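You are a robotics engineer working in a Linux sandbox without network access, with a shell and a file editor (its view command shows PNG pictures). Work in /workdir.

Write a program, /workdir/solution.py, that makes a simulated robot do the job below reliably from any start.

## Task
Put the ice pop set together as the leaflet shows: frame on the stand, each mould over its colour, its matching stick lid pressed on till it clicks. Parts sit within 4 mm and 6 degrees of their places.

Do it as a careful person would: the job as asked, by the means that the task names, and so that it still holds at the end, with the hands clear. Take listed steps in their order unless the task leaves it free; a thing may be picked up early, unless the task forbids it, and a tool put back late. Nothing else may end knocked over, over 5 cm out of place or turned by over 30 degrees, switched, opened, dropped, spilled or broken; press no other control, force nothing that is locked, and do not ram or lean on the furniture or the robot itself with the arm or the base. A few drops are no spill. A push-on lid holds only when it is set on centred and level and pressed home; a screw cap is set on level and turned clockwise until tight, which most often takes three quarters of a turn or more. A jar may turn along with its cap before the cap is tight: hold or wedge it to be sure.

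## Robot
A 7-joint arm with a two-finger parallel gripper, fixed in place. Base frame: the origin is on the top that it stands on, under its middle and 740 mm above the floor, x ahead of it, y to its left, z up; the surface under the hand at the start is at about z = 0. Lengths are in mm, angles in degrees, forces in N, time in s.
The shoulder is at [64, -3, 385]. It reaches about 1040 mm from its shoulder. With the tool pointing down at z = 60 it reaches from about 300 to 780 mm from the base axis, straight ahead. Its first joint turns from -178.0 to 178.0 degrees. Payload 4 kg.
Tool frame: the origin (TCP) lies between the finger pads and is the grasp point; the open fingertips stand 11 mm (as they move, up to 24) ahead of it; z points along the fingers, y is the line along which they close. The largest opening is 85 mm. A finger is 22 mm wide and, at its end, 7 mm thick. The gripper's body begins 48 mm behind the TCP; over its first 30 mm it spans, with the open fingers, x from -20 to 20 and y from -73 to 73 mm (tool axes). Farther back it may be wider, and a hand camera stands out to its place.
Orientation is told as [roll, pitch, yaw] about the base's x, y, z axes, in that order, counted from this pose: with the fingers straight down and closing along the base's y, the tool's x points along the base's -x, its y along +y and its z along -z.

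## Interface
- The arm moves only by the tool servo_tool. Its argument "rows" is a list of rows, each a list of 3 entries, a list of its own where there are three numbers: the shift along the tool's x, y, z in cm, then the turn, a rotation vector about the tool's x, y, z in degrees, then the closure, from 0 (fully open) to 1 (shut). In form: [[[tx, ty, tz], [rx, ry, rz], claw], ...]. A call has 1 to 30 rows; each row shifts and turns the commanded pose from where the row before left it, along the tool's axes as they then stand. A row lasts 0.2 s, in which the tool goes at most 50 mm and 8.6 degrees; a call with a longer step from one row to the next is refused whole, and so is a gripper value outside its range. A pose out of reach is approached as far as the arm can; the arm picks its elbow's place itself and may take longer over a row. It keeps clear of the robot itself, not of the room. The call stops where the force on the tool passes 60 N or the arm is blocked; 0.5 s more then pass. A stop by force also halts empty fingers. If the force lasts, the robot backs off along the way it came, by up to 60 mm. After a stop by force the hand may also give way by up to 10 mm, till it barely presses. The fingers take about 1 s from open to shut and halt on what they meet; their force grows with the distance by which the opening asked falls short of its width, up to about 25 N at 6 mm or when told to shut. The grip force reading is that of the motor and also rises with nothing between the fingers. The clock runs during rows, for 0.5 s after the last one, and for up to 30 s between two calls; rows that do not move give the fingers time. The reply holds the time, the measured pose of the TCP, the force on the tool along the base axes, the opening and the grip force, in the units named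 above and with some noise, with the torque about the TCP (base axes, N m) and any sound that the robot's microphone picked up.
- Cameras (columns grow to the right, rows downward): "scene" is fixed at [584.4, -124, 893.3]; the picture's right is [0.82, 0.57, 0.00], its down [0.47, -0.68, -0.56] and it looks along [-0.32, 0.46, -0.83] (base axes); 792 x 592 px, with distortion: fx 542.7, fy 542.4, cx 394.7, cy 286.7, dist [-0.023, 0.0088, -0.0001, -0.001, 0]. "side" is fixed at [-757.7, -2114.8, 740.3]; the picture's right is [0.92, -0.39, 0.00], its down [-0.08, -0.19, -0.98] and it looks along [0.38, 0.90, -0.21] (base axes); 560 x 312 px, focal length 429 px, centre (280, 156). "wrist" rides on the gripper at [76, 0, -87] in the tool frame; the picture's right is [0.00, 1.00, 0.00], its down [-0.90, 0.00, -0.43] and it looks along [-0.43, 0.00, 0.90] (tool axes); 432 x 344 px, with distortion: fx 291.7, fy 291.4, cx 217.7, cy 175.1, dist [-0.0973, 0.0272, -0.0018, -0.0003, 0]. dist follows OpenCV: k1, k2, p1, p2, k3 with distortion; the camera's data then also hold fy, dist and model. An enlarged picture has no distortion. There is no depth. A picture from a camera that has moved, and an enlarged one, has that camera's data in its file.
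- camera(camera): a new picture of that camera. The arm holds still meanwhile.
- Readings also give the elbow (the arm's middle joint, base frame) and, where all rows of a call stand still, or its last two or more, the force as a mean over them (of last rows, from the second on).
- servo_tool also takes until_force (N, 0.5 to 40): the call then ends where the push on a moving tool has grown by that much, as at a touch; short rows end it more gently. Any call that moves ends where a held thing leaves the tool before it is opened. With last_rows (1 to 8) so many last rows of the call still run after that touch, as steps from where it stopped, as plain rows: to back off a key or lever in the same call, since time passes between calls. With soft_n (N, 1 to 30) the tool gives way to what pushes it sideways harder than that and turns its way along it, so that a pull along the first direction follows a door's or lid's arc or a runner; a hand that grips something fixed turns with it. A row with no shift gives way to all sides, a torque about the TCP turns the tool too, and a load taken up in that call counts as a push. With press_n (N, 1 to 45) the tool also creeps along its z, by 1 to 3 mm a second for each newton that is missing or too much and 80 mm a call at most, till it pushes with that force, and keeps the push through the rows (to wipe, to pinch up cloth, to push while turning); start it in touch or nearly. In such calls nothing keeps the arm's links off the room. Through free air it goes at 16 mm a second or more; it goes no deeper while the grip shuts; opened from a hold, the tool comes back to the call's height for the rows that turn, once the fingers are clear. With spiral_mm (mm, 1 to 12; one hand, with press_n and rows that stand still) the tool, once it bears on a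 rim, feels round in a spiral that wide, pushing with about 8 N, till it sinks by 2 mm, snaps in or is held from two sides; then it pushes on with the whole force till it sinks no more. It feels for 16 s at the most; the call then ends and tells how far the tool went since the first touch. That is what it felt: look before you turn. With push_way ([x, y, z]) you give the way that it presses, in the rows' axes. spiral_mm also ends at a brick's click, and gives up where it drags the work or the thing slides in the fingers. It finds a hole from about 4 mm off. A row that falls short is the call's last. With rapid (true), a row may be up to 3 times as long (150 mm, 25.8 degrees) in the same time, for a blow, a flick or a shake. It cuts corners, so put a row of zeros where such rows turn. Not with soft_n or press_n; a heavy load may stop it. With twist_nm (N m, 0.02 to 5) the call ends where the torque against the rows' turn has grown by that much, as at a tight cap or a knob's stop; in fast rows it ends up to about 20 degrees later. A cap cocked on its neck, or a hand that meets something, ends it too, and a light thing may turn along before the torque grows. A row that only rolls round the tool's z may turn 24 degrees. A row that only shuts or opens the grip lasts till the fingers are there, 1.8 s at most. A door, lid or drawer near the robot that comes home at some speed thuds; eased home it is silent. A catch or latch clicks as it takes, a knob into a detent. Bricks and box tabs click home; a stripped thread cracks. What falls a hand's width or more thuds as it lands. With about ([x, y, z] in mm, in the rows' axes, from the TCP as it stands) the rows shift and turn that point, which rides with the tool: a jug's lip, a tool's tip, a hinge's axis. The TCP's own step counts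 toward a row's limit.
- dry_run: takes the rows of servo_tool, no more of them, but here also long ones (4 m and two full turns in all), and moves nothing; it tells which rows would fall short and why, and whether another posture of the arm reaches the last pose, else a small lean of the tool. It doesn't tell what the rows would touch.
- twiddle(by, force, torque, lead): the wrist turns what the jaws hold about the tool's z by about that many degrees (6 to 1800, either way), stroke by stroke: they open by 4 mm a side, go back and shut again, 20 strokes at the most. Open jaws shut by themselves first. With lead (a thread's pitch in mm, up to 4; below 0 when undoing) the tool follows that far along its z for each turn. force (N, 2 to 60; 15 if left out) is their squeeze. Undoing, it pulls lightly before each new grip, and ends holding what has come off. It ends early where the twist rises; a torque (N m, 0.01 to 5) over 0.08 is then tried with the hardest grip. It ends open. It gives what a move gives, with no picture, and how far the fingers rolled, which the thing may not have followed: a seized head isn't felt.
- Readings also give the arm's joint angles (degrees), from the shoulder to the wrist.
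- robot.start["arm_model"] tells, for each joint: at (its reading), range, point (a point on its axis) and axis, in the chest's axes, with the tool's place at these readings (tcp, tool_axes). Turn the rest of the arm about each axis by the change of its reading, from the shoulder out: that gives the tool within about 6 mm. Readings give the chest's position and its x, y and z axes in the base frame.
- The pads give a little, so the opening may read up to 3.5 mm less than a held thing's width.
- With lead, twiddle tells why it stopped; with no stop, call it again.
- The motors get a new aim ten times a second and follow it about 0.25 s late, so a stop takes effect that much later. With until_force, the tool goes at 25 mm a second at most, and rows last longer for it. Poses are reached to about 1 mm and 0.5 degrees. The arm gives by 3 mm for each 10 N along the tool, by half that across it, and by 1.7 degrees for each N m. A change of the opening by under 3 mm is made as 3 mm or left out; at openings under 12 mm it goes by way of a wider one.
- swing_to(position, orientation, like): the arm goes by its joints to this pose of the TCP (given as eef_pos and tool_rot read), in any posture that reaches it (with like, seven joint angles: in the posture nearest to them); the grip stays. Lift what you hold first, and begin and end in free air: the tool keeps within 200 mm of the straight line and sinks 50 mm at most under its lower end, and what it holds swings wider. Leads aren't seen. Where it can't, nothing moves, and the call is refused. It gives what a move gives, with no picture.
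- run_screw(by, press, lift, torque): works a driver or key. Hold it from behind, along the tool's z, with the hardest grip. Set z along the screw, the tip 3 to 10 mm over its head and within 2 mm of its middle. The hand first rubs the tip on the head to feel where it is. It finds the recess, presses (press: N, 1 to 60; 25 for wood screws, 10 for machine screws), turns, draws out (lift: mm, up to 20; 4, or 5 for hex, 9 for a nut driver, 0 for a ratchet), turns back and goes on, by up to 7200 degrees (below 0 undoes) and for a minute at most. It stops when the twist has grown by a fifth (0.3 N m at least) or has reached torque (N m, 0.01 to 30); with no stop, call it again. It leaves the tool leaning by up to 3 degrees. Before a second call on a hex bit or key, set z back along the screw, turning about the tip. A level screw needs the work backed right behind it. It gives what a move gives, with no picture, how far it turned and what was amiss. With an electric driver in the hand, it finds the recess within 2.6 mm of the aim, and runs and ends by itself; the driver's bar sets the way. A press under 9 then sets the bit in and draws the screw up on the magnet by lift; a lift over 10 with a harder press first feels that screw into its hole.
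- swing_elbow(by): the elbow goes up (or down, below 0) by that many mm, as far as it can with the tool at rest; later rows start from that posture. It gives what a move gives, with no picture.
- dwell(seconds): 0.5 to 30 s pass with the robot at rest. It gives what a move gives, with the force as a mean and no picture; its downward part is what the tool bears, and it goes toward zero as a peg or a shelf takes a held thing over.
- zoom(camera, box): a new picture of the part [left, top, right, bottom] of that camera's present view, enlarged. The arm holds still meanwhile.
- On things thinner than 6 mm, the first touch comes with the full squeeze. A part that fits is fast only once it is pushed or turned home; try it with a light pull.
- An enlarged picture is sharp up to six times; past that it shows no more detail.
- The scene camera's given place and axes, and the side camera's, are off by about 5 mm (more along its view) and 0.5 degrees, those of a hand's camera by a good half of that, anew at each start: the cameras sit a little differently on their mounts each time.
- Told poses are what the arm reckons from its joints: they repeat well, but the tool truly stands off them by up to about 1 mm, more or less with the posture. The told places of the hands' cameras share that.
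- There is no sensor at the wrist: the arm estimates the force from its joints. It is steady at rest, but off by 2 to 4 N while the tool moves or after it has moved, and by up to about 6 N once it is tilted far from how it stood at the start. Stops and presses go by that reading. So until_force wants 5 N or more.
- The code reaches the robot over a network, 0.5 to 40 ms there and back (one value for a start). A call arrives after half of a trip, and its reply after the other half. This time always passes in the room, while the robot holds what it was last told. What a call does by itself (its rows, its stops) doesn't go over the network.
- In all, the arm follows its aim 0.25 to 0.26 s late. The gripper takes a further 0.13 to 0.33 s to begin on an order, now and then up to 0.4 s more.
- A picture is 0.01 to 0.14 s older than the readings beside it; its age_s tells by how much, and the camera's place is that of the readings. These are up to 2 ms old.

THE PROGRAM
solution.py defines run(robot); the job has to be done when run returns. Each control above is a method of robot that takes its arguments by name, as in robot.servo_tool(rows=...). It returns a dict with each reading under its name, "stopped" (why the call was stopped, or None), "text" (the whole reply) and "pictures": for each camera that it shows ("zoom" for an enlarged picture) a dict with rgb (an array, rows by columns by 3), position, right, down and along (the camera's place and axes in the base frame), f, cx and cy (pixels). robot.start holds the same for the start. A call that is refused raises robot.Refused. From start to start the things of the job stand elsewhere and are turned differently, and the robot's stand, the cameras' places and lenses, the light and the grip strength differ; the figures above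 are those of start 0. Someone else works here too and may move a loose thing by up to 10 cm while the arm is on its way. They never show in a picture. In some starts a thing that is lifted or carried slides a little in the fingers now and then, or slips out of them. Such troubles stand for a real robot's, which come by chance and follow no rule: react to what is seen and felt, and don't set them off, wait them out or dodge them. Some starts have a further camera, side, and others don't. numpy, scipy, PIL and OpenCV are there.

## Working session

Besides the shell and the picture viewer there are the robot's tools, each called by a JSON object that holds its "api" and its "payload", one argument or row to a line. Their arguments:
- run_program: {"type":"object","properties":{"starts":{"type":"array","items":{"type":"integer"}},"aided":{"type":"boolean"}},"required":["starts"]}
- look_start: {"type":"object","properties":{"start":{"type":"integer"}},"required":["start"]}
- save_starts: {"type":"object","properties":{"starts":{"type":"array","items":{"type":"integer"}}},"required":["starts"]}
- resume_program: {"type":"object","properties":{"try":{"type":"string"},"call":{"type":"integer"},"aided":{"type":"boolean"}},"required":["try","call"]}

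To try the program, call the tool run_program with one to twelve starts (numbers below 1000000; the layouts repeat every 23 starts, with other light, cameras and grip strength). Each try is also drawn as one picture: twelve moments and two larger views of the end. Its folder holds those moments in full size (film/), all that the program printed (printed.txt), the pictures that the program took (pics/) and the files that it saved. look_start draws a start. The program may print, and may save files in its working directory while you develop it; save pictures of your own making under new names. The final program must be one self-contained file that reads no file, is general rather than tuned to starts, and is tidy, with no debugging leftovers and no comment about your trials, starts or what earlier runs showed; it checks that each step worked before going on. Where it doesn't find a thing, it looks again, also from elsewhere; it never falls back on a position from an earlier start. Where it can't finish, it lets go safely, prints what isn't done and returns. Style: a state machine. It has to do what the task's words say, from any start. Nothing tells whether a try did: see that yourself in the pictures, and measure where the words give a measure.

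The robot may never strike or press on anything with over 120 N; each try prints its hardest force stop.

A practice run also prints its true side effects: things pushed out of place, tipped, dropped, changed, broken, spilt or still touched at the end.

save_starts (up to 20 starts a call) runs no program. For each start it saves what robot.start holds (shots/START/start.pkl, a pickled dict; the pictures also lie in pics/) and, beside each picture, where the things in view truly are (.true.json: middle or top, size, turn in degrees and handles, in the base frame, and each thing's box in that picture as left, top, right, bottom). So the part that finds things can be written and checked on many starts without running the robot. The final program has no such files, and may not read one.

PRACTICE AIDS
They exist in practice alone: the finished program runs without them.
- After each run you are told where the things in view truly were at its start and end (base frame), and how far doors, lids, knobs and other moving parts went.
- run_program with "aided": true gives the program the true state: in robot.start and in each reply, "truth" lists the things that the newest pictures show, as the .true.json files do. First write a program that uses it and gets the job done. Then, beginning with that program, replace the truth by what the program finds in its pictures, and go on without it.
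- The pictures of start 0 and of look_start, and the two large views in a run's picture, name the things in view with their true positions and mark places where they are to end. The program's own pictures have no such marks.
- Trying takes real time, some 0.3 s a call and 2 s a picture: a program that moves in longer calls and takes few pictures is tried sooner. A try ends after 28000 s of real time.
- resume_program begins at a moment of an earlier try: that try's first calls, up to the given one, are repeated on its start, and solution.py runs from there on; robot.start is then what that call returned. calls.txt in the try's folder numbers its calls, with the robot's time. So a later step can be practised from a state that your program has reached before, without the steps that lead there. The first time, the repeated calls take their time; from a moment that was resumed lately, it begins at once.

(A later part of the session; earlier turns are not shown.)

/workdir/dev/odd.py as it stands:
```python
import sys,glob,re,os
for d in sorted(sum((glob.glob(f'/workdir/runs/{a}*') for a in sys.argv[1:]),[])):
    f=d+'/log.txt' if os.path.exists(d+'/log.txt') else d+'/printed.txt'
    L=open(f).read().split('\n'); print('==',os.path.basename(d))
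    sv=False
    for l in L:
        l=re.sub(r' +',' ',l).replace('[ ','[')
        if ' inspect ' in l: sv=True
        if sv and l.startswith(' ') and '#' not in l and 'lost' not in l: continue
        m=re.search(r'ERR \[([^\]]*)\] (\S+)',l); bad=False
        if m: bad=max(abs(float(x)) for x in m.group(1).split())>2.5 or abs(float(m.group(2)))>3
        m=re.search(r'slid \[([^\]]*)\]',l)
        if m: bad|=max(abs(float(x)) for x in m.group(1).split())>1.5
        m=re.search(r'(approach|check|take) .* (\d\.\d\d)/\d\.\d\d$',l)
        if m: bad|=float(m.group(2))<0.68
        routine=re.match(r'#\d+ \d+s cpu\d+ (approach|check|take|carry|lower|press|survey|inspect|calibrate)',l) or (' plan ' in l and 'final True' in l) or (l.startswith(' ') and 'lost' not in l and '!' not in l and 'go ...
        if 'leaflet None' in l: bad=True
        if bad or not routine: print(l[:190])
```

{"api": "run_program", "payload": {
  "starts": [1,2,4,5,7,10,11,12,13,18,19,21],
  "aided": true
}}

```text
start 1: the program ran to its end; ended at 461 s after 318 calls; force stops 0; side effects: none; picture: runs/010_start1/film.png
truly, at the start (base frame, mm): white frame middle [455.0, 220.0, 34.0], turned -90.0 degrees; red pop mould middle [592.0, 547.0, 11.0], turned 100.0 degrees; orange pop mould middle [277.0, 380.0, 57.0], turned 122.0 degrees; yellow pop mould middle [521.0, 481.0, 57.0], turned 66.0 degrees; green pop mould middle [369.0, 611.0, 57.0], turned -172.0 degrees; blue pop mould middle [339.0, 499.0, 57.0], turned 120.0 degrees; purple pop mould middle [256.0, 600.0, 57.0], turned 110.0 degrees; red stick lid middle [295.0, -100.0, 66.0], turned -90.0 degrees; orange stick lid middle [445.0, -15.0, 66.0], turned -90.0 degrees; yellow stick lid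 middle [370.0, -15.0, 66.0], turned -90.0 degrees; green stick lid middle [445.0, -100.0, 66.0], turned -90.0 degrees; blue stick lid middle [295.0, -15.0, 66.0], turned -90.0 degrees; purple stick lid middle [370.0, -100.0, 66.0], turned -90.0 degrees; grey prep board middle [350.0, 220.0, 36.0], turned -90.0 degrees; leaflet middle [665.0, 276.0, 133.0], turned -90.0 degrees; steel stand middle [275.0, 220.0, 43.0], turned -90.0 degrees
truly, at the end (base frame, mm): white frame middle [275.0, 221.0, 72.0], turned -90.0 degrees; red pop mould middle [312.0, 288.0, 65.0], turned 90.0 degrees; orange pop mould middle [312.0, 219.0, 65.0], turned 90.0 degrees; yellow pop mould middle [311.0, 153.0, 65.0], turned 90.0 degrees; green pop mould middle [240.0, 288.0, 65.0], turned -90.0 degrees; blue pop mould middle [239.0, 222.0, 65.0], turned 90.0 degrees; purple pop mould middle [239.0, 154.0, 65.0], turned 90.0 degrees; red stick lid middle [312.0, 288.0, 94.0], turned 90.0 degrees; orange stick lid middle [312.0, 219.0, 94.0], turned 90.0 degrees; yellow stick lid middle [311.0, 153.0, 94.0], turned 90.0 degrees; green stick lid middle [240.0, 288.0, 94.0], turned 90.0 degrees; blue stick lid middle [239.0, 222.0, 94.0], turned -90.0 degrees; purple stick lid middle [239.0, 154.0, 94.0], turned 90.0 degrees; steel stand middle [275.0, 220.0, 43.0], turned -90.0 degrees; grey prep board middle [350.0, 220.0, 36.0], turned -90.0 degrees; leaflet middle [665.0, 276.0, 133.0], turned -90.0 degrees
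The ice pop set is put together.

start 2: the program ran to its end; ended at 353 s after 274 calls; force stops 0; side effects: none; picture: runs/010_start2/film.png
truly, at the start (base frame, mm): white frame middle [405.0, 370.0, 34.0], turned -90.0 degrees; red pop mould middle [469.0, 727.0, 57.0], turned -34.0 degrees; orange pop mould middle [184.0, 673.0, 57.0], turned 129.0 degrees; yellow pop mould middle [435.0, 629.0, 57.0], turned -4.0 degrees; green pop mould middle [357.0, 665.0, 57.0], turned 91.0 degrees; blue pop mould middle [353.0, 741.0, 57.0], turned -107.0 degrees; purple pop mould middle [168.0, 527.0, 57.0], turned 72.0 degrees; red stick lid middle [245.0, 50.0, 66.0], turned -90.0 degrees; orange stick lid middle [395.0, 135.0, 66.0], turned -90.0 degrees; yellow stick lid middle [320.0, 135.0, 66.0], turned -90.0 degrees; green stick lid middle [395.0, 50.0, 66.0], turned -90.0 degrees; blue stick lid middle [245.0, 135.0, 66.0], turned -90.0 degrees; purple stick lid middle [320.0, 50.0, 66.0], turned -90.0 degrees; steel stand middle [225.0, 370.0, 43.0], turned -90.0 degrees; grey prep board middle [300.0, 370.0, 36.0], turned -90.0 degrees; leaflet middle [596.0, 462.0, 133.0], turned -90.0 degrees
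truly, at the end (base frame, mm): white frame middle [225.0, 370.0, 72.0], turned -90.0 degrees; red pop mould middle [261.0, 438.0, 65.0], turned -90.0 degrees; orange pop mould middle [262.0, 369.0, 65.0], turned 90.0 degrees; yellow pop mould middle [261.0, 301.0, 65.0], turned 90.0 degrees; green pop mould middle [190.0, 438.0, 65.0], turned 90.0 degrees; blue pop mould middle [189.0, 369.0, 65.0], turned -90.0 degrees; purple pop mould middle [190.0, 301.0, 65.0], turned 90.0 degrees; red stick lid middle [261.0, 438.0, 94.0], turned -91.0 degrees; orange stick lid middle [262.0, 369.0, 94.0], turned -90.0 degrees; yellow stick lid middle [261.0, 301.0, 94.0], turned -90.0 degrees; green stick lid middle [190.0, 438.0, 94.0], turned -90.0 degrees; blue stick lid middle [189.0, 369.0, 94.0], turned -90.0 degrees; purple stick lid middle [190.0, 301.0, 94.0], turned -90.0 degrees; steel stand middle [225.0, 370.0, 43.0], turned -90.0 degrees; grey prep board middle [300.0, 370.0, 36.0], turned -90.0 degrees
The ice pop set is put together.

start 4: the program ran to its end; ended at 341 s after 267 calls; force stops 0; side effects: none; picture: runs/010_start4/film.png
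truly, at the start (base frame, mm): white frame middle [455.0, 320.0, 34.0], turned -90.0 degrees; red pop mould middle [495.0, 581.0, 57.0], turned 102.0 degrees; orange pop mould middle [252.0, 543.0, 57.0], turned 88.0 degrees; yellow pop mould middle [506.0, 647.0, 57.0], turned 100.0 degrees; green pop mould middle [384.0, 689.0, 57.0], turned 23.0 degrees; blue pop mould middle [466.0, 699.0, 57.0], turned -174.0 degrees; purple pop mould middle [219.0, 599.0, 57.0], turned 166.0 degrees; red stick lid middle [295.0, 0.0, 66.0], turned -90.0 degrees; orange stick lid middle [445.0, 85.0, 66.0], turned -90.0 degrees; yellow stick lid middle [370.0, 85.0, 66.0], turned -90.0 degrees; green stick lid middle [445.0, 0.0, 66.0], turned -90.0 degrees; blue stick lid middle [295.0, 85.0, 66.0], turned -90.0 degrees; purple stick lid middle [370.0, 0.0, 66.0], turned -90.0 degrees; leaflet middle [654.0, 337.0, 133.0], turned -91.0 degrees; grey prep board middle [350.0, 320.0, 36.0], turned -90.0 degrees
truly, at the end (base frame, mm): white frame middle [275.0, 321.0, 72.0], turned -90.0 degrees; red pop mould middle [312.0, 388.0, 65.0], turned 90.0 degrees; orange pop mould middle [311.0, 321.0, 65.0], turned 91.0 degrees; yellow pop mould middle [310.0, 252.0, 65.0], turned 90.0 degrees; green pop mould middle [238.0, 388.0, 65.0], turned 90.0 degrees; blue pop mould middle [240.0, 322.0, 65.0], turned 90.0 degrees; purple pop mould middle [240.0, 252.0, 65.0], turned -91.0 degrees; red stick lid middle [312.0, 388.0, 94.0], turned -91.0 degrees; orange stick lid middle [311.0, 321.0, 94.0], turned -90.0 degrees; yellow stick lid middle [310.0, 252.0, 94.0], turned -90.0 degrees; green stick lid middle [238.0, 388.0, 94.0], turned -90.0 degrees; blue stick lid middle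 [240.0, 322.0, 94.0], turned -90.0 degrees; purple stick lid middle [240.0, 252.0, 94.0], turned -90.0 degrees; grey prep board middle [350.0, 320.0, 36.0], turned -90.0 degrees; steel stand middle [275.0, 320.0, 43.0], turned -90.0 degrees; leaflet middle [654.0, 337.0, 133.0], turned -91.0 degrees
The ice pop set is put together.

start 5: the program ran to its end; ended at 362 s after 262 calls; force stops 0; side effects: none; picture: runs/010_start5/film.png
truly, at the start (base frame, mm): white frame middle [455.0, 220.0, 34.0], turned -90.0 degrees; red pop mould middle [306.0, 590.0, 57.0], turned 127.0 degrees; orange pop mould middle [215.0, 435.0, 57.0], turned -158.0 degrees; yellow pop mould middle [445.0, 621.0, 57.0], turned 80.0 degrees; green pop mould middle [518.0, 502.0, 57.0], turned -166.0 degrees; blue pop mould middle [372.0, 591.0, 57.0], turned -166.0 degrees; purple pop mould middle [227.0, 513.0, 57.0], turned 2.0 degrees; red stick lid middle [295.0, -100.0, 66.0], turned -90.0 degrees; orange stick lid middle [445.0, -15.0, 66.0], turned -90.0 degrees; yellow stick lid middle [370.0, -15.0, 66.0], turned -90.0 degrees; green stick lid middle [445.0, -100.0, 66.0], turned -90.0 degrees; blue stick lid middle [295.0, -15.0, 66.0], turned -90.0 degrees; purple stick lid middle [370.0, -100.0, 66.0], turned -90.0 degrees; steel stand middle [275.0, 220.0, 43.0], turned -90.0 degrees; grey prep board middle [350.0, 220.0, 36.0], turned -90.0 degrees
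truly, at the end (base frame, mm): white frame middle [275.0, 221.0, 72.0], turned -90.0 degrees; red pop mould middle [312.0, 290.0, 65.0], turned 90.0 degrees; orange pop mould middle [311.0, 221.0, 65.0], turned -90.0 degrees; yellow pop mould middle [312.0, 153.0, 65.0], turned 90.0 degrees; green pop mould middle [240.0, 289.0, 65.0], turned -90.0 degrees; blue pop mould middle [240.0, 222.0, 65.0], turned -90.0 degrees; purple pop mould middle [240.0, 154.0, 65.0], turned 90.0 degrees; red stick lid middle [312.0, 290.0, 94.0], turned 91.0 degrees; orange stick lid middle [311.0, 221.0, 94.0], turned 90.0 degrees; yellow stick lid middle [312.0, 153.0, 94.0], turned 91.0 degrees; green stick lid middle [240.0, 289.0, 94.0], turned 90.0 degrees; blue stick lid middle [240.0, 222.0, 94.0], turned -89.0 degrees; purple stick lid middle [240.0, 154.0, 94.0], turned 90.0 degrees; steel stand middle [275.0, 220.0, 43.0], turned -90.0 degrees; grey prep board middle [350.0, 220.0, 36.0], turned -90.0 degrees; leaflet middle [659.0, 181.0, 133.0], turned -88.0 degrees
The ice pop set is put together.

start 7: the program ran to its end; ended at 383 s after 291 calls; force stops 0; side effects: none; picture: runs/010_start7/film.png
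truly, at the start (base frame, mm): white frame middle [455.0, 370.0, 34.0], turned -90.0 degrees; red pop mould middle [370.0, 605.0, 57.0], turned -90.0 degrees; orange pop mould middle [259.0, 690.0, 57.0], turned -120.0 degrees; yellow pop mould middle [466.0, 760.0, 57.0], turned 22.0 degrees; green pop mould middle [345.0, 774.0, 57.0], turned 165.0 degrees; blue pop mould middle [502.0, 681.0, 57.0], turned -146.0 degrees; purple pop mould middle [205.0, 539.0, 57.0], turned 130.0 degrees; red stick lid middle [295.0, 50.0, 66.0], turned -90.0 degrees; orange stick lid middle [445.0, 135.0, 66.0], turned -90.0 degrees; yellow stick lid middle [370.0, 135.0, 66.0], turned -90.0 degrees; green stick lid middle [445.0, 50.0, 66.0], turned -90.0 degrees; blue stick lid middle [295.0, 135.0, 66.0], turned -90.0 degrees; purple stick lid middle [370.0, 50.0, 66.0], turned -90.0 degrees; grey prep board middle [350.0, 370.0, 36.0], turned -90.0 degrees; steel stand middle [275.0, 370.0, 43.0], turned -90.0 degrees; leaflet middle [663.0, 392.0, 133.0], turned -90.0 degrees
truly, at the end (base frame, mm): white frame middle [275.0, 371.0, 72.0], turned -90.0 degrees; red pop mould middle [310.0, 440.0, 65.0], turned -90.0 degrees; orange pop mould middle [311.0, 371.0, 65.0], turned -90.0 degrees; yellow pop mould middle [311.0, 303.0, 65.0], turned 90.0 degrees; green pop mould middle [239.0, 439.0, 65.0], turned 90.0 degrees; blue pop mould middle [239.0, 371.0, 65.0], turned -90.0 degrees; purple pop mould middle [240.0, 304.0, 65.0], turned 90.0 degrees; red stick lid middle [310.0, 440.0, 94.0], turned -90.0 degrees; orange stick lid middle [311.0, 371.0, 94.0], turned -90.0 degrees; yellow stick lid middle [311.0, 303.0, 94.0], turned -90.0 degrees; green stick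 lid middle [239.0, 439.0, 94.0], turned -90.0 degrees; blue stick lid middle [239.0, 371.0, 94.0], turned -90.0 degrees; purple stick lid middle [240.0, 304.0, 94.0], turned -89.0 degrees; grey prep board middle [350.0, 370.0, 36.0], turned -90.0 degrees; steel stand middle [275.0, 370.0, 43.0], turned -90.0 degrees; leaflet middle [663.0, 392.0, 133.0], turned -90.0 degrees
The ice pop set is put together.

start 10: the program ran to its end; ended at 492 s after 360 calls; force stops 0; side effects: none; picture: runs/010_start10/film.png
truly, at the start (base frame, mm): white frame middle [455.0, 320.0, 34.0], turned -90.0 degrees; red pop mould middle [481.0, 580.0, 57.0], turned -97.0 degrees; orange pop mould middle [227.0, 550.0, 57.0], turned -20.0 degrees; yellow pop mould middle [333.0, 636.0, 57.0], turned 108.0 degrees; green pop mould middle [427.0, 790.0, 11.0], turned -169.0 degrees; blue pop mould middle [591.0, 647.0, 11.0], turned 82.0 degrees; purple pop mould middle [226.0, 697.0, 57.0], turned -44.0 degrees; red stick lid middle [295.0, 0.0, 66.0], turned -90.0 degrees; orange stick lid middle [445.0, 85.0, 66.0], turned -90.0 degrees; yellow stick lid middle [370.0, 85.0, 66.0], turned -90.0 degrees; green stick lid middle [445.0, 0.0, 66.0], turned -90.0 degrees; blue stick lid middle [295.0, 85.0, 66.0], turned -90.0 degrees; purple stick lid middle [370.0, 0.0, 66.0], turned -90.0 degrees; steel stand middle [275.0, 320.0, 43.0], turned -90.0 degrees; grey prep board middle [350.0, 320.0, 36.0], turned -90.0 degrees; leaflet middle [660.0, 321.0, 133.0], turned -90.0 degrees
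truly, at the end (base frame, mm): white frame middle [276.0, 320.0, 72.0], turned -90.0 degrees; red pop mould middle [312.0, 388.0, 65.0], turned -90.0 degrees; orange pop mould middle [312.0, 321.0, 65.0], turned -90.0 degrees; yellow pop mould middle [312.0, 253.0, 65.0], turned 90.0 degrees; green pop mould middle [240.0, 388.0, 65.0], turned -90.0 degrees; blue pop mould middle [240.0, 319.0, 65.0], turned 90.0 degrees; purple pop mould middle [240.0, 252.0, 65.0], turned -90.0 degrees; red stick lid middle [312.0, 388.0, 94.0], turned -90.0 degrees; orange stick lid middle [312.0, 321.0, 94.0], turned -90.0 degrees; yellow stick lid middle [312.0, 253.0, 94.0], turned -90.0 degrees; green stick lid middle [240.0, 388.0, 94.0], turned 90.0 degrees; blue stick lid middle [240.0, 319.0, 94.0], turned -90.0 degrees; purple stick lid middle [240.0, 252.0, 94.0], turned -90.0 degrees; grey prep board middle [350.0, 320.0, 36.0], turned -90.0 degrees; steel stand middle [275.0, 320.0, 43.0], turned -90.0 degrees; leaflet middle [660.0, 321.0, 133.0], turned -90.0 degrees
The ice pop set is put together.

start 11: the program ran to its end; ended at 358 s after 260 calls; force stops 0; side effects: none; picture: runs/010_start11/film.png
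truly, at the start (base frame, mm): white frame middle [405.0, 270.0, 34.0], turned -90.0 degrees; red pop mould middle [371.0, 673.0, 57.0], turned -167.0 degrees; orange pop mould middle [218.0, 439.0, 57.0], turned 162.0 degrees; yellow pop mould middle [295.0, 545.0, 57.0], turned -125.0 degrees; green pop mould middle [278.0, 677.0, 57.0], turned 148.0 degrees; blue pop mould middle [443.0, 607.0, 57.0], turned -25.0 degrees; purple pop mould middle [162.0, 598.0, 57.0], turned 89.0 degrees; red stick lid middle [245.0, -50.0, 66.0], turned -90.0 degrees; orange stick lid middle [395.0, 35.0, 66.0], turned -90.0 degrees; yellow stick lid middle [320.0, 35.0, 66.0], turned -90.0 degrees; green stick lid middle [395.0, -50.0, 66.0], turned -90.0 degrees; blue stick lid middle [245.0, 35.0, 66.0], turned -90.0 degrees; purple stick lid middle [320.0, -50.0, 66.0], turned -90.0 degrees; steel stand middle [225.0, 270.0, 43.0], turned -90.0 degrees; grey prep board middle [300.0, 270.0, 36.0], turned -90.0 degrees
truly, at the end (base frame, mm): white frame middle [225.0, 271.0, 72.0], turned -90.0 degrees; red pop mould middle [261.0, 340.0, 65.0], turned -90.0 degrees; orange pop mould middle [262.0, 270.0, 65.0], turned -90.0 degrees; yellow pop mould middle [262.0, 202.0, 65.0], turned -90.0 degrees; green pop mould middle [190.0, 340.0, 65.0], turned 90.0 degrees; blue pop mould middle [190.0, 271.0, 65.0], turned -90.0 degrees; purple pop mould middle [190.0, 202.0, 65.0], turned 90.0 degrees; red stick lid middle [261.0, 340.0, 94.0], turned 90.0 degrees; orange stick lid middle [262.0, 270.0, 94.0], turned -89.0 degrees; yellow stick lid middle [262.0, 202.0, 94.0], turned -90.0 degrees; green stick lid middle [190.0, 340.0, 94.0], turned 91.0 degrees; blue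 stick lid middle [190.0, 271.0, 94.0], turned -90.0 degrees; purple stick lid middle [190.0, 202.0, 94.0], turned 90.0 degrees; steel stand middle [225.0, 270.0, 43.0], turned -90.0 degrees; grey prep board middle [300.0, 270.0, 36.0], turned -90.0 degrees
The ice pop set is put together.

start 12: the program ran to its end; ended at 352 s after 262 calls; force stops 0; side effects: none; picture: runs/010_start12/film.png
truly, at the start (base frame, mm): white frame middle [405.0, 270.0, 34.0], turned -90.0 degrees; red pop mould middle [373.0, 640.0, 57.0], turned -81.0 degrees; orange pop mould middle [194.0, 560.0, 57.0], turned -88.0 degrees; yellow pop mould middle [439.0, 547.0, 57.0], turned -40.0 degrees; green pop mould middle [290.0, 677.0, 57.0], turned -151.0 degrees; blue pop mould middle [465.0, 632.0, 57.0], turned 178.0 degrees; purple pop mould middle [169.0, 476.0, 57.0], turned 156.0 degrees; red stick lid middle [245.0, -50.0, 66.0], turned -90.0 degrees; orange stick lid middle [395.0, 35.0, 66.0], turned -90.0 degrees; yellow stick lid middle [320.0, 35.0, 66.0], turned -90.0 degrees; green stick lid middle [395.0, -50.0, 66.0], turned -90.0 degrees; blue stick lid middle [245.0, 35.0, 66.0], turned -90.0 degrees; purple stick lid middle [320.0, -50.0, 66.0], turned -90.0 degrees; steel stand middle [225.0, 270.0, 43.0], turned -90.0 degrees; grey prep board middle [300.0, 270.0, 36.0], turned -90.0 degrees; leaflet middle [605.0, 278.0, 133.0], turned -93.0 degrees
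truly, at the end (base frame, mm): white frame middle [225.0, 269.0, 72.0], turned -90.0 degrees; red pop mould middle [262.0, 336.0, 65.0], turned -90.0 degrees; orange pop mould middle [260.0, 270.0, 65.0], turned -90.0 degrees; yellow pop mould middle [262.0, 201.0, 65.0], turned -90.0 degrees; green pop mould middle [189.0, 336.0, 65.0], turned -90.0 degrees; blue pop mould middle [189.0, 270.0, 65.0], turned 90.0 degrees; purple pop mould middle [188.0, 200.0, 65.0], turned 90.0 degrees; red stick lid middle [262.0, 336.0, 94.0], turned 90.0 degrees; orange stick lid middle [260.0, 270.0, 94.0], turned -91.0 degrees; yellow stick lid middle [262.0, 201.0, 94.0], turned -90.0 degrees; green stick lid middle [189.0, 336.0, 94.0], turned 89.0 degrees; blue stick lid middle [189.0, 270.0, 94.0], turned -90.0 degrees; purple stick lid middle [188.0, 200.0, 94.0], turned 89.0 degrees; steel stand middle [225.0, 270.0, 43.0], turned -90.0 degrees; grey prep board middle [300.0, 270.0, 36.0], turned -90.0 degrees
The ice pop set is put together.

start 13: the program ran to its end; ended at 8 s after 8 calls; force stops 0; side effects: none; picture: runs/010_start13/film.png
truly, at the start (base frame, mm): white frame middle [455.0, 320.0, 34.0], turned -90.0 degrees; red pop mould middle [369.0, 693.0, 57.0], turned -172.0 degrees; orange pop mould middle [263.0, 700.0, 57.0], turned -90.0 degrees; yellow pop mould middle [451.0, 727.0, 57.0], turned -178.0 degrees; green pop mould middle [336.0, 556.0, 57.0], turned -113.0 degrees; blue pop mould middle [481.0, 590.0, 57.0], turned -160.0 degrees; purple pop mould middle [211.0, 549.0, 57.0], turned -23.0 degrees; red stick lid middle [295.0, 0.0, 66.0], turned -90.0 degrees; orange stick lid middle [445.0, 85.0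, 66.0], turned -90.0 degrees; yellow stick lid middle [370.0, 85.0, 66.0], turned -90.0 degrees; green stick lid middle [445.0, 0.0, 66.0], turned -90.0 degrees; blue stick lid middle [295.0, 85.0, 66.0], turned -90.0 degrees; purple stick lid middle [370.0, 0.0, 66.0], turned -90.0 degrees; leaflet middle [661.0, 298.0, 133.0], turned -91.0 degrees; grey prep board middle [350.0, 320.0, 36.0], turned -90.0 degrees
truly, at the end (base frame, mm): white frame middle [455.0, 320.0, 34.0], turned -90.0 degrees; red pop mould middle [369.0, 693.0, 57.0], turned -172.0 degrees; orange pop mould middle [263.0, 700.0, 57.0], turned -90.0 degrees; yellow pop mould middle [451.0, 727.0, 57.0], turned -178.0 degrees; green pop mould middle [336.0, 556.0, 57.0], turned -113.0 degrees; blue pop mould middle [481.0, 590.0, 57.0], turned -160.0 degrees; purple pop mould middle [211.0, 549.0, 57.0], turned -23.0 degrees; red stick lid middle [295.0, 0.0, 66.0], turned -90.0 degrees; orange stick lid middle [445.0, 85.0, 66.0], turned -90.0 degrees; yellow stick lid middle [370.0, 85.0, 66.0], turned -90.0 degrees; green stick lid middle [445.0, 0.0, 66.0], turned -90.0 degrees; blue stick lid middle [295.0, 85.0, 66.0], turned -90.0 degrees; purple stick lid middle [370.0, 0.0, 66.0], turned -90.0 degrees; leaflet middle [661.0, 298.0, 133.0], turned -91.0 degrees; grey prep board middle [350.0, 320.0, 36.0], turned -90.0 degrees
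Not done: frame, yellow mould, orange mould, red mould, purple mould, blue mould, green mould, yellow lid, orange lid, red lid, purple lid, blue lid, green lid

start 18: the program ran to its end; ended at 444 s after 305 calls; force stops 0; side effects: none; picture: runs/010_start18/film.png
truly, at the start (base frame, mm): white frame middle [405.0, 270.0, 34.0], turned -90.0 degrees; red pop mould middle [345.0, 632.0, 57.0], turned 100.0 degrees; orange pop mould middle [234.0, 447.0, 57.0], turned 132.0 degrees; yellow pop mould middle [395.0, 505.0, 57.0], turned -90.0 degrees; green pop mould middle [533.0, 571.0, 11.0], turned -79.0 degrees; blue pop mould middle [282.0, 618.0, 57.0], turned 58.0 degrees; purple pop mould middle [189.0, 524.0, 57.0], turned 150.0 degrees; red stick lid middle [245.0, -50.0, 66.0], turned -90.0 degrees; orange stick lid middle [395.0, 35.0, 66.0], turned -90.0 degrees; yellow stick lid middle [320.0, 35.0, 66.0], turned -90.0 degrees; green stick lid middle [395.0, -50.0, 66.0], turned -90.0 degrees; blue stick lid middle [245.0, 35.0, 66.0], turned -90.0 degrees; purple stick lid middle [320.0, -50.0, 66.0], turned -90.0 degrees; steel stand middle [225.0, 270.0, 43.0], turned -90.0 degrees; grey prep board middle [300.0, 270.0, 36.0], turned -90.0 degrees; leaflet middle [604.0, 304.0, 133.0], turned -88.0 degrees
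truly, at the end (base frame, mm): white frame middle [225.0, 269.0, 72.0], turned -90.0 degrees; red pop mould middle [262.0, 337.0, 65.0], turned 90.0 degrees; orange pop mould middle [262.0, 270.0, 65.0], turned 90.0 degrees; yellow pop mould middle [262.0, 202.0, 65.0], turned -90.0 degrees; green pop mould middle [190.0, 337.0, 65.0], turned -90.0 degrees; blue pop mould middle [190.0, 269.0, 65.0], turned 90.0 degrees; purple pop mould middle [190.0, 201.0, 65.0], turned 90.0 degrees; red stick lid middle [262.0, 337.0, 94.0], turned 90.0 degrees; orange stick lid middle [262.0, 270.0, 94.0], turned -89.0 degrees; yellow stick lid middle [262.0, 202.0, 94.0], turned -90.0 degrees; green stick lid middle [190.0, 337.0, 94.0], turned 90.0 degrees; blue stick lid middle [190.0, 269.0, 94.0], turned -90.0 degrees; purple stick lid middle [190.0, 201.0, 94.0], turned 90.0 degrees; steel stand middle [225.0, 270.0, 43.0], turned -90.0 degrees; grey prep board middle [300.0, 270.0, 36.0], turned -90.0 degrees; leaflet middle [604.0, 304.0, 133.0], turned -88.0 degrees
The ice pop set is put together.

start 19: the program ran to its end; ended at 418 s after 301 calls; force stops 0; side effects: none; picture: runs/010_start19/film.png
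truly, at the start (base frame, mm): white frame middle [455.0, 220.0, 34.0], turned -90.0 degrees; red pop mould middle [513.0, 496.0, 57.0], turned 47.0 degrees; orange pop mould middle [197.0, 520.0, 57.0], turned 131.0 degrees; yellow pop mould middle [337.0, 687.0, 11.0], turned 179.0 degrees; green pop mould middle [339.0, 494.0, 57.0], turned -75.0 degrees; blue pop mould middle [497.0, 616.0, 57.0], turned 118.0 degrees; purple pop mould middle [246.0, 592.0, 57.0], turned -57.0 degrees; red stick lid middle [295.0, -100.0, 66.0], turned -90.0 degrees; orange stick lid middle [445.0, -15.0, 66.0], turned -90.0 degrees; yellow stick lid middle [370.0, -15.0, 66.0], turned -90.0 degrees; green stick lid middle [445.0, -100.0, 66.0], turned -90.0 degrees; blue stick lid middle [295.0, -15.0, 66.0], turned -90.0 degrees; purple stick lid middle [370.0, -100.0, 66.0], turned -90.0 degrees; leaflet middle [659.0, 246.0, 133.0], turned -92.0 degrees; grey prep board middle [350.0, 220.0, 36.0], turned -90.0 degrees; steel stand middle [275.0, 220.0, 43.0], turned -90.0 degrees
truly, at the end (base frame, mm): white frame middle [275.0, 220.0, 72.0], turned -90.0 degrees; red pop mould middle [311.0, 288.0, 65.0], turned 91.0 degrees; orange pop mould middle [311.0, 220.0, 65.0], turned 90.0 degrees; yellow pop mould middle [311.0, 152.0, 65.0], turned 90.0 degrees; green pop mould middle [239.0, 287.0, 65.0], turned -90.0 degrees; blue pop mould middle [238.0, 220.0, 65.0], turned -90.0 degrees; purple pop mould middle [239.0, 152.0, 65.0], turned -90.0 degrees; red stick lid middle [311.0, 288.0, 94.0], turned 90.0 degrees; orange stick lid middle [311.0, 220.0, 94.0], turned 90.0 degrees; yellow stick lid middle [311.0, 152.0, 94.0], turned 90.0 degrees; green stick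 lid middle [239.0, 287.0, 94.0], turned 90.0 degrees; blue stick lid middle [238.0, 220.0, 94.0], turned -90.0 degrees; purple stick lid middle [239.0, 152.0, 94.0], turned 90.0 degrees; steel stand middle [275.0, 220.0, 43.0], turned -90.0 degrees; grey prep board middle [350.0, 220.0, 36.0], turned -90.0 degrees; leaflet middle [659.0, 246.0, 133.0], turned -92.0 degrees
The ice pop set is put together.

start 21: the program ran to its end; ended at 417 s after 302 calls; force stops 0; side effects: none; picture: runs/010_start21/film.png
truly, at the start (base frame, mm): white frame middle [455.0, 270.0, 34.0], turned -90.0 degrees; red pop mould middle [445.0, 748.0, 11.0], turned -168.0 degrees; orange pop mould middle [243.0, 620.0, 57.0], turned -179.0 degrees; yellow pop mould middle [378.0, 547.0, 57.0], turned 17.0 degrees; green pop mould middle [354.0, 679.0, 57.0], turned -14.0 degrees; blue pop mould middle [305.0, 433.0, 57.0], turned -161.0 degrees; purple pop mould middle [249.0, 527.0, 57.0], turned 170.0 degrees; red stick lid middle [295.0, -50.0, 66.0], turned -90.0 degrees; orange stick lid middle [445.0, 35.0, 66.0], turned -90.0 degrees; yellow stick lid middle [370.0, 35.0, 66.0], turned -90.0 degrees; green stick lid middle [445.0, -50.0, 66.0], turned -90.0 degrees; blue stick lid middle [295.0, 35.0, 66.0], turned -90.0 degrees; purple stick lid middle [370.0, -50.0, 66.0], turned -90.0 degrees; leaflet middle [647.0, 245.0, 133.0], turned -91.0 degrees; grey prep board middle [350.0, 270.0, 36.0], turned -90.0 degrees; steel stand middle [275.0, 270.0, 43.0], turned -90.0 degrees
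truly, at the end (base frame, mm): white frame middle [275.0, 271.0, 72.0], turned -90.0 degrees; red pop mould middle [312.0, 337.0, 65.0], turned 90.0 degrees; orange pop mould middle [312.0, 269.0, 65.0], turned -90.0 degrees; yellow pop mould middle [311.0, 201.0, 65.0], turned 90.0 degrees; green pop mould middle [241.0, 340.0, 65.0], turned -90.0 degrees; blue pop mould middle [240.0, 271.0, 65.0], turned -90.0 degrees; purple pop mould middle [239.0, 202.0, 65.0], turned -91.0 degrees; red stick lid middle [312.0, 337.0, 94.0], turned 90.0 degrees; orange stick lid middle [312.0, 269.0, 94.0], turned -90.0 degrees; yellow stick lid middle [311.0, 201.0, 94.0], turned -89.0 degrees; green stick lid middle [241.0, 340.0, 94.0], turned 90.0 degrees; blue stick lid middle [240.0, 271.0, 94.0], turned -90.0 degrees; purple stick lid middle [239.0, 202.0, 94.0], turned 90.0 degrees; grey prep board middle [350.0, 270.0, 36.0], turned -90.0 degrees; steel stand middle [275.0, 270.0, 43.0], turned -90.0 degrees; leaflet middle [647.0, 245.0, 133.0], turned -91.0 degrees
The ice pop set is put together.
```

```bash
cd /workdir; python dev/odd.py 010 | cut -c1-180; cat runs/010_start13/calls.txt | cut -c1-200
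```

```text
== 010_start1
#36 67s cpu0 carry slid [0. 0.1 3.5 0.1 -0.1 0.1] [275.1 220.5 92.3] y90.1 t0.1 ERR [0.1 0.5 0.3] 0.1 tilt 0 0.88/0.37
 #71 ! stopped in row 2: it sank and bears again, or is held from two sides; the commanded pose is now the measured one {'the tool went since the first touch': [-0.9, -3.2, -43.6]}
#90 139s cpu3 plan red mould w42 lean105 open64 c105 final False [388. 362. 25.]
#106 161s cpu1 plan red mould w44 lean50 open66 c75 final False [425. 341. 14.]
 #185 ! {'the tool went since the first touch': [-0.2, -2.8, 0.0]} [239.7, 286.7, 106.8] [1.4, 1.2, 4.1] 23.8
#283 417s cpu0 carry slid [2.7 0.2 9.5 -0.1 -0.5 -0.1] [240.5 221.4 156.3] y90.4 t0.4 ERR [0.5 0.4 1.3] 0.4 tilt 0 0.84/0.54 0.99/0.31
#304 445s cpu0 carry slid [0.7 0. 6.3 0. -0.4 -0. ] [239.7 287.3 159.1] y-89.7 t0.4 ERR [-0.3 0.3 0.1] 0.3 tilt 0 0.88/0.41 0.96/0.27
The ice pop set is put together.
== 010_start10
 #71 ! stopped in row 2: it sank and bears again, or is held from two sides; the commanded pose is now the measured one {'the tool went since the first touch': [-0.1, 0.6, -39.6]} 
 #89 ! stopped in row 2: it sank and bears again, or is held from two sides; the commanded pose is now the measured one {'the tool went since the first touch': [-0.4, -3.3, -43.7]}
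#108 153s cpu3 plan blue mould w44 lean135 open80 c127 final False [388. 461. 25.]
carry: the arm did not get to its pose
#120 173s cpu1 carry slid [-5.3 -0.7 0.1 -0.1 -0.8 0.1] [421.7 444.5 80.1] y60.0 t89.9 ERR [0.7 -0.5 -1.9] 1.0 tilt 89 0.69/0.42 0.38/0.59
#124 179s cpu1 plan blue mould w44 lean50 open66 c81 final False [425. 440. 14.]
#157 223s cpu3 plan green mould w44 lean145 open66 c117 final False [425. 398. 25.]
 #165 ! stopped in row 2: the held thing left the tool; the commanded pose is now the measured one {} [425.2, 801.5, 87.4] [0.2, -1.2, -0.3] 32.8
carry: stopped in row 2: the held thing left the tool
#175 248s cpu1 choose green mould [430.3 812.8 11. ] y-156.6 t89.0 ERR [0.3 -0.2 -0. ] 0.4 tilt 89 0.91/1.00 0.80/1.00 0.88/1.00
#175 248s cpu3 plan green mould w44 lean145 open80 c134 final False [425. 398. 25.]
#186 266s cpu1 carry slid [1.1 0.3 5.6 0.4 0.4 -0.3] [426. 445. 79.8] y-179.4 t88.5 ERR [-0. 1. -3.2] -0.4 tilt 89 0.84/0.41 0.24/0.55
#190 271s cpu1 plan green mould w44 lean75 open66 c90 final False [425. 440. 14.]
 #296 ! {'the tool went since the first touch': [-0.8, -1.2, -0.2]} [240.1, 250.6, 141.5] [-0.4, -1.1, 10.0] 11.9
lower: the purple lid did not go down to its place
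#303 424s cpu0 carry slid [-0. 0. 3.4 0.1 -0.1 0. ] [240. 251.9 162.2] y90.0 t0.3 ERR [-0. -0.1 0.2] -0.0 tilt 0 0.93/0.38 0.96/0.27
The ice pop set is put together.
== 010_start11
 #137 ! stopped in row 2: it sank and bears again, or is held from two sides; the commanded pose is now the measured one {'the tool went since the first touch': [0.9, 0.0, -39.8]} 
#173 239s cpu0 carry slid [0.4 0.1 6.4 0. -0.1 0. ] [261.8 270.2 159.1] y90.4 t0.2 ERR [-0.2 0.2 1.1] 0.4 tilt 0 0.89/0.44 0.99/0.15
#190 264s cpu0 carry slid [2.7 -0.1 5.3 0. -0.8 0. ] [261.8 338.8 160. ] y-89.5 t0.9 ERR [-0.2 -0.2 -0. ] -0.5 tilt 1 0.78/0.42 0.98/0.21
#246 341s cpu0 carry slid [0.4 0.1 3.1 -0. -0.4 0. ] [189.5 339.6 162.3] y-89.4 t0.5 ERR [-0.5 -0.4 0.3] -0.4 tilt 1 0.81/0.43 0.94/0.19
The ice pop set is put together.
== 010_start12
 green mould [292.3 671.7 56. ] y28.7 t8.7 ERR [2.3 -5.3 -1. ] -0.3 tilt 0
#117 162s cpu0 carry slid [-1.6 -0. 2.9 -0. 1.1 0. ] [189.8 270.2 117.3] y-90.6 t1.1 ERR [-0.2 0.2 -3.7] 0.4 tilt 0 0.98/0.74 0.98/0.48
#125 173s cpu0 approach [291.4 670.9 55.9] y28.4 t8.7 ERR [1.4 -6.1 -1.1] -0.6 tilt 0 0.78/1.00
#134 183s cpu0 carry slid [0.1 -0.1 -0.4 -0. -0.6 -0. ] [190.1 337.2 120.9] y89.6 t0.8 ERR [0.1 -2.8 -1.1] -0.4 tilt 1 0.92/0.60 0.93/0.27
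 #136 ! stopped in row 2: it sank and bears again, or is held from two sides; the commanded pose is now the measured one {'the tool went since the first touch': [-1.0, -4.0, -42.9]
 #183 ! MOVED short stadium wall [220.0, -435.0, 37.0] y0.0 t0 -> [220.0, -395.0, 37.0] y0.0 t0
#209 287s cpu0 carry slid [1. 0.1 4.2 -0. -0.1 0. ] [188.5 201.2 161.1] y-90.6 t0.3 ERR [-0.5 1.2 0.1] 0.4 tilt 0 0.94/0.35 0.83/0.24
#247 335s cpu0 carry slid [0.4 -0. 2.2 -0.1 0.2 -0.1] [188.5 336.5 162.5] y-90.4 t0.1 ERR [-0.5 0.5 0.5] -0.4 tilt 0 0.80/0.43 0.82/0.26
The ice pop set is put together.
== 010_start13
 #2 ! {'out of reach, approached as far as the arm can': 'row 7 (row 7: joint 6, 7 at its end (1 is at the shoulder); short by 14.0 mm and 7.0 degrees)'} [500.3, 86.3, 399.0] [0.4,
find_stand: the arm did not get to its pose
 #4 ! {'out of reach, approached as far as the arm can': 'row 1 (row 1: joint 6, 7 at its end (1 is at the shoulder); short by 14.0 mm and 7.0 degrees)'} [498.7, 85.6, 399.8] [0.8,
find_stand: the arm did not get to its pose
 #6 ! {'out of reach, approached as far as the arm can': 'row 1 (row 1: joint 6, 7 at its end (1 is at the shoulder); short by 14.0 mm and 7.0 degrees)'} [498.1, 86.4, 399.8] [-0.3
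find_stand: the arm did not get to its pose
 #8 ! {'out of reach, approached as far as the arm can': 'row 1 (row 1: joint 6, 7 at its end (1 is at the shoulder); short by 14.0 mm and 7.0 degrees)'} [496.5, 86.0, 398.8] [1.1,
find_stand: the arm did not get to its pose
Not done: frame, yellow mould, orange mould, red mould, purple mould, blue mould, green mould, yellow lid, orange lid, red lid, purple lid, blue lid, green lid
== 010_start18
 purple mould [191.6 523.6 54.7] y-27.0 t4.9 ERR [2.6 -0.4 -2.3] 3.0 tilt 0
#69 110s cpu0 carry slid [0.3 0.1 -5.8 0. -1.2 0. ] [260.5 268.9 125.5] y89.9 t1.1 ERR [-0.5 -1.1 0.5] -0.1 tilt 0 0.92/0.58 0.97/0.50
#93 141s cpu0 approach [194.7 523. 54.7] y-31.7 t4.9 ERR [5.7 -1. -2.3] -1.7 tilt 0 0.63/1.00
#102 153s cpu0 carry slid [-0. 0. -1. 0.1 3.8 -0. ] [188.8 205.8 120.5] y-89.9 t4.1 ERR [-0.2 -2.2 -2.5] 0.1 tilt 4 0.88/0.73 0.93/0.27
 #104 ! stopped in row 2: it sank and bears again, or is held from two sides; the commanded pose is now the measured one {'the tool went since the first touch': [-0.7, -4.3, -43.7]
 #122 ! stopped in row 2: it sank and bears again, or is held from two sides; the commanded pose is now the measured one {'the tool went since the first touch': [2.1, -4.7, -43.6]}
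#125 192s cpu3 plan green mould w42 lean105 open64 c105 final False [338. 411. 25.]
#141 215s cpu1 plan green mould w44 lean50 open66 c80 final False [375. 390. 14.]
 #172 ! stopped in row 2: it sank and bears again, or is held from two sides; the commanded pose is now the measured one {'the tool went since the first touch': [-2.3, -1.9, -43.6]
 #221 ! MOVED short stadium wall [220.0, -435.0, 37.0] y0.0 t0 -> [220.0, -395.0, 37.0] y0.0 t0
 #294 ! {'the tool went since the first touch': [1.2, -2.1, 0.2]} [189.5, 332.6, 144.9] [-0.6, 6.7, 8.0] 12.1
The ice pop set is put together.
== 010_start19
#40 71s cpu3 plan yellow mould w44 lean105 open66 c84 final False [388. 361. 25.]
#57 101s cpu1 plan yellow mould w44 lean50 open66 c82 final False [425. 340. 14.]
The ice pop set is put together.
== 010_start2
The ice pop set is put together.
== 010_start21
 #55 ! stopped in row 2: it sank and bears again, or is held from two sides; the commanded pose is now the measured one {'the tool went since the first touch': [0.0, -2.4, -43.8]} 
 #72 ! stopped in row 2: it sank and bears again, or is held from two sides; the commanded pose is now the measured one {'the tool went since the first touch': [-0.1, -2.5, -43.8]}
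#75 124s cpu2 plan red mould w44 lean145 open66 c110 final False [424. 348. 25.]
#90 149s cpu1 plan red mould w44 lean60 open66 c84 final False [424. 390. 14.]
#135 212s cpu0 carry slid [-0.4 -0.1 -4.5 -0.1 -0.5 -0. ] [239.8 200.3 126.5] y-90.1 t0.5 ERR [-0.2 -1.7 -0.5] -0.1 tilt 0 0.90/0.54 0.96/0.22
#204 293s cpu0 carry slid [0.6 0. 6.5 0. -0.7 0. ] [311.1 269. 159.9] y90.2 t0.7 ERR [0.1 0. 0.9] 0.2 tilt 1 0.90/0.43 0.99/0.16
#221 319s cpu0 carry slid [1.3 -0.1 4.9 -0. 0. -0. ] [311.6 339.7 161.7] y-90.0 t0.2 ERR [-0.4 0.7 1.7] 0.0 tilt 1 0.72/0.32 0.97/0.13
The ice pop set is put together.
== 010_start4
The ice pop set is put together.
== 010_start5
#85 126s cpu0 carry slid [0. 0.1 -5.5 0. -0.3 -0. ] [310.8 288.2 126.5] y90.0 t0.4 ERR [-0.2 -0.8 0.5] 0.0 tilt 0 0.91/0.63 0.97/0.43
#191 269s cpu0 carry slid [0.8 -0.1 4.5 0. -0.5 -0. ] [311.6 290.2 162.2] y-89.1 t0.4 ERR [-0.4 -0.8 1.2] -0.1 tilt 0 0.88/0.32 0.94/0.14
#231 319s cpu0 carry slid [1.3 0.1 4.5 -0.1 -0.4 0. ] [240.9 221.1 162.1] y90.6 t0.4 ERR [-0.1 0.1 0.1] -0.4 tilt 0 0.86/0.57 0.98/0.16
The ice pop set is put together.
== 010_start7
 orange mould [262.1 691.1 56.2] y59.4 t0.0 ERR [3.1 1.1 -0.8] -0.6 tilt 0
 green mould [347.6 774.6 56.3] y-16.3 t0.0 ERR [2.6 0.6 -0.7] -1.3 tilt 0
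 yellow lid [369.5 135.4 63. ] y89.7 t1.9 ERR [-0.5 0.4 -3. ] -0.3 tilt 0
 red lid [293.9 50. 61.9] y90.0 t0.0 ERR [-1.1 0. -4.1] 0.0 tilt 0
 purple lid [368.7 50.4 63.1] y88.4 t2.3 ERR [-1.3 0.4 -2.9] -1.6 tilt 0
 blue lid [293.9 136.3 62.6] y89.2 t2.9 ERR [-1.1 1.3 -3.4] -0.8 tilt 0
#40 69s cpu1 plan yellow mould w24 lean50 open46 c58 final False [426. 489. 14.]
#109 153s cpu0 approach [205.1 538. 56.3] y129.9 t0.0 ERR [0.1 -1. -0.7] -0.1 tilt 0 0.63/1.00
#118 162s cpu0 carry slid [-1.8 -0.2 4.5 -0.1 0.6 -0. ] [238.2 300.9 113.4] y89.8 t0.7 ERR [0.2 -2.1 -3.6] -0.2 tilt 0 0.88/0.58 0.96/0.24
#126 173s cpu0 approach [500. 679.9 55.8] y33.3 t3.8 ERR [-2. -1.1 -1.2] -0.7 tilt 0 0.65/1.00
#135 184s cpu0 carry slid [-1.3 -0.2 4. -0.1 0.8 -0. ] [239.7 372.8 114.9] y89.8 t1.0 ERR [0.7 -2.2 -4.1] -0.2 tilt 4 0.94/0.58 0.98/0.29
 #137 ! {'the tool went since the first touch': [0.0, 1.1, -0.2]} [239.7, 364.8, 147.9] [-1.7, 0.4, 7.4] 23.6
lower: the blue mould did not go down to its place
#144 209s cpu0 carry slid [-0.1 -0. 0. -0. 0.3 0. ] [238.8 369.9 118.7] y89.8 t0.3 ERR [0.8 -3.1 -4.3] -0.2 tilt 3 0.89/0.58 0.98/0.31
 #146 ! stopped in row 2: it sank and bears again, or is held from two sides; the commanded pose is now the measured one {'the tool went since the first touch': [-1.4, -1.4, -42.5]
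#152 224s cpu0 approach [345.5 773.5 56.2] y-15.2 t0.1 ERR [0.5 -0.5 -0.8] -0.2 tilt 0 0.62/1.00
#161 234s cpu0 carry slid [-2.8 -0.1 4.4 0.1 1.9 -0.1] [240.3 438.1 113.3] y-90.3 t2.0 ERR [1.3 0.1 -3.7] -0.3 tilt 0 0.97/0.76 0.96/0.23
#169 245s cpu0 approach [369.8 133.2 63. ] y89.4 t1.9 ERR [-0.2 -1.8 -3. ] -0.6 tilt 0 0.92/1.00
#178 255s cpu0 carry slid [0.2 0. -0.3 -0. -0.3 -0. ] [310.5 299.4 164.2] y90.0 t0.5 ERR [0.5 -2.6 -1.8] 0.0 tilt 1 0.93/0.36 0.99/0.20
#188 266s cpu0 check [311.1 301.2 91.1] y90.4 t0.0 ERR [0.1 -1.8 -2.9] 0.4 tilt 0 0.96/0.85
#209 290s cpu0 check [311.4 369.4 91.1] y90.4 t0.0 ERR [0.4 -1.6 -2.9] 0.4 tilt 0 0.95/0.86
#212 293s cpu0 approach [293.9 47.5 62. ] y89.8 t0.0 ERR [-1.1 -2.5 -4. ] -0.2 tilt 0 0.94/0.86
#221 304s cpu0 carry slid [0.3 0. -0.3 0. -0.3 -0.1] [310.6 437.6 164.4] y89.8 t0.6 ERR [0.6 -1.4 -3.6] -0.2 tilt 0 0.89/0.29 0.93/0.19
#229 312s cpu0 check [310.8 438.3 91.1] y90.3 t0.0 ERR [0.8 -1.7 -2.9] 0.3 tilt 0 0.96/0.84
#232 316s cpu0 approach [368.6 48.9 63.2] y89.4 t2.3 ERR [-1.4 -1.1 -2.8] -0.6 tilt 0 0.91/1.00
#246 332s cpu0 check [240. 302.3 91.1] y90.3 t0.0 ERR [0. -1.7 -2.9] -0.7 tilt 0 0.93/0.89
#249 335s cpu0 approach [293.6 133.6 62.6] y89.4 t2.9 ERR [-1.4 -1.4 -3.4] -0.6 tilt 0 0.89/0.99
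#258 344s cpu0 carry slid [-0.1 0. 0.1 0. 0.1 0. ] [239.2 369.3 163.7] y89.2 t0.1 ERR [0.2 -1.7 -3.3] -0.8 tilt 1 0.81/0.32 0.93/0.29
#268 355s cpu0 check [239.2 369.8 91.1] y89.5 t0.0 ERR [0.2 -1.2 -2.9] -0.5 tilt 0 0.93/0.85
#285 377s cpu0 check [239.2 437.6 91.1] y89.1 t0.0 ERR [0.2 -1.4 -2.9] -0.9 tilt 0 0.79/0.86
The ice pop set is put together.
1 1.2 s servo_tool
2 3.2 s servo_tool
3 4.0 s servo_tool
4 4.7 s servo_tool
5 5.5 s servo_tool
6 6.2 s servo_tool
7 7.0 s servo_tool
8 7.7 s servo_tool
```

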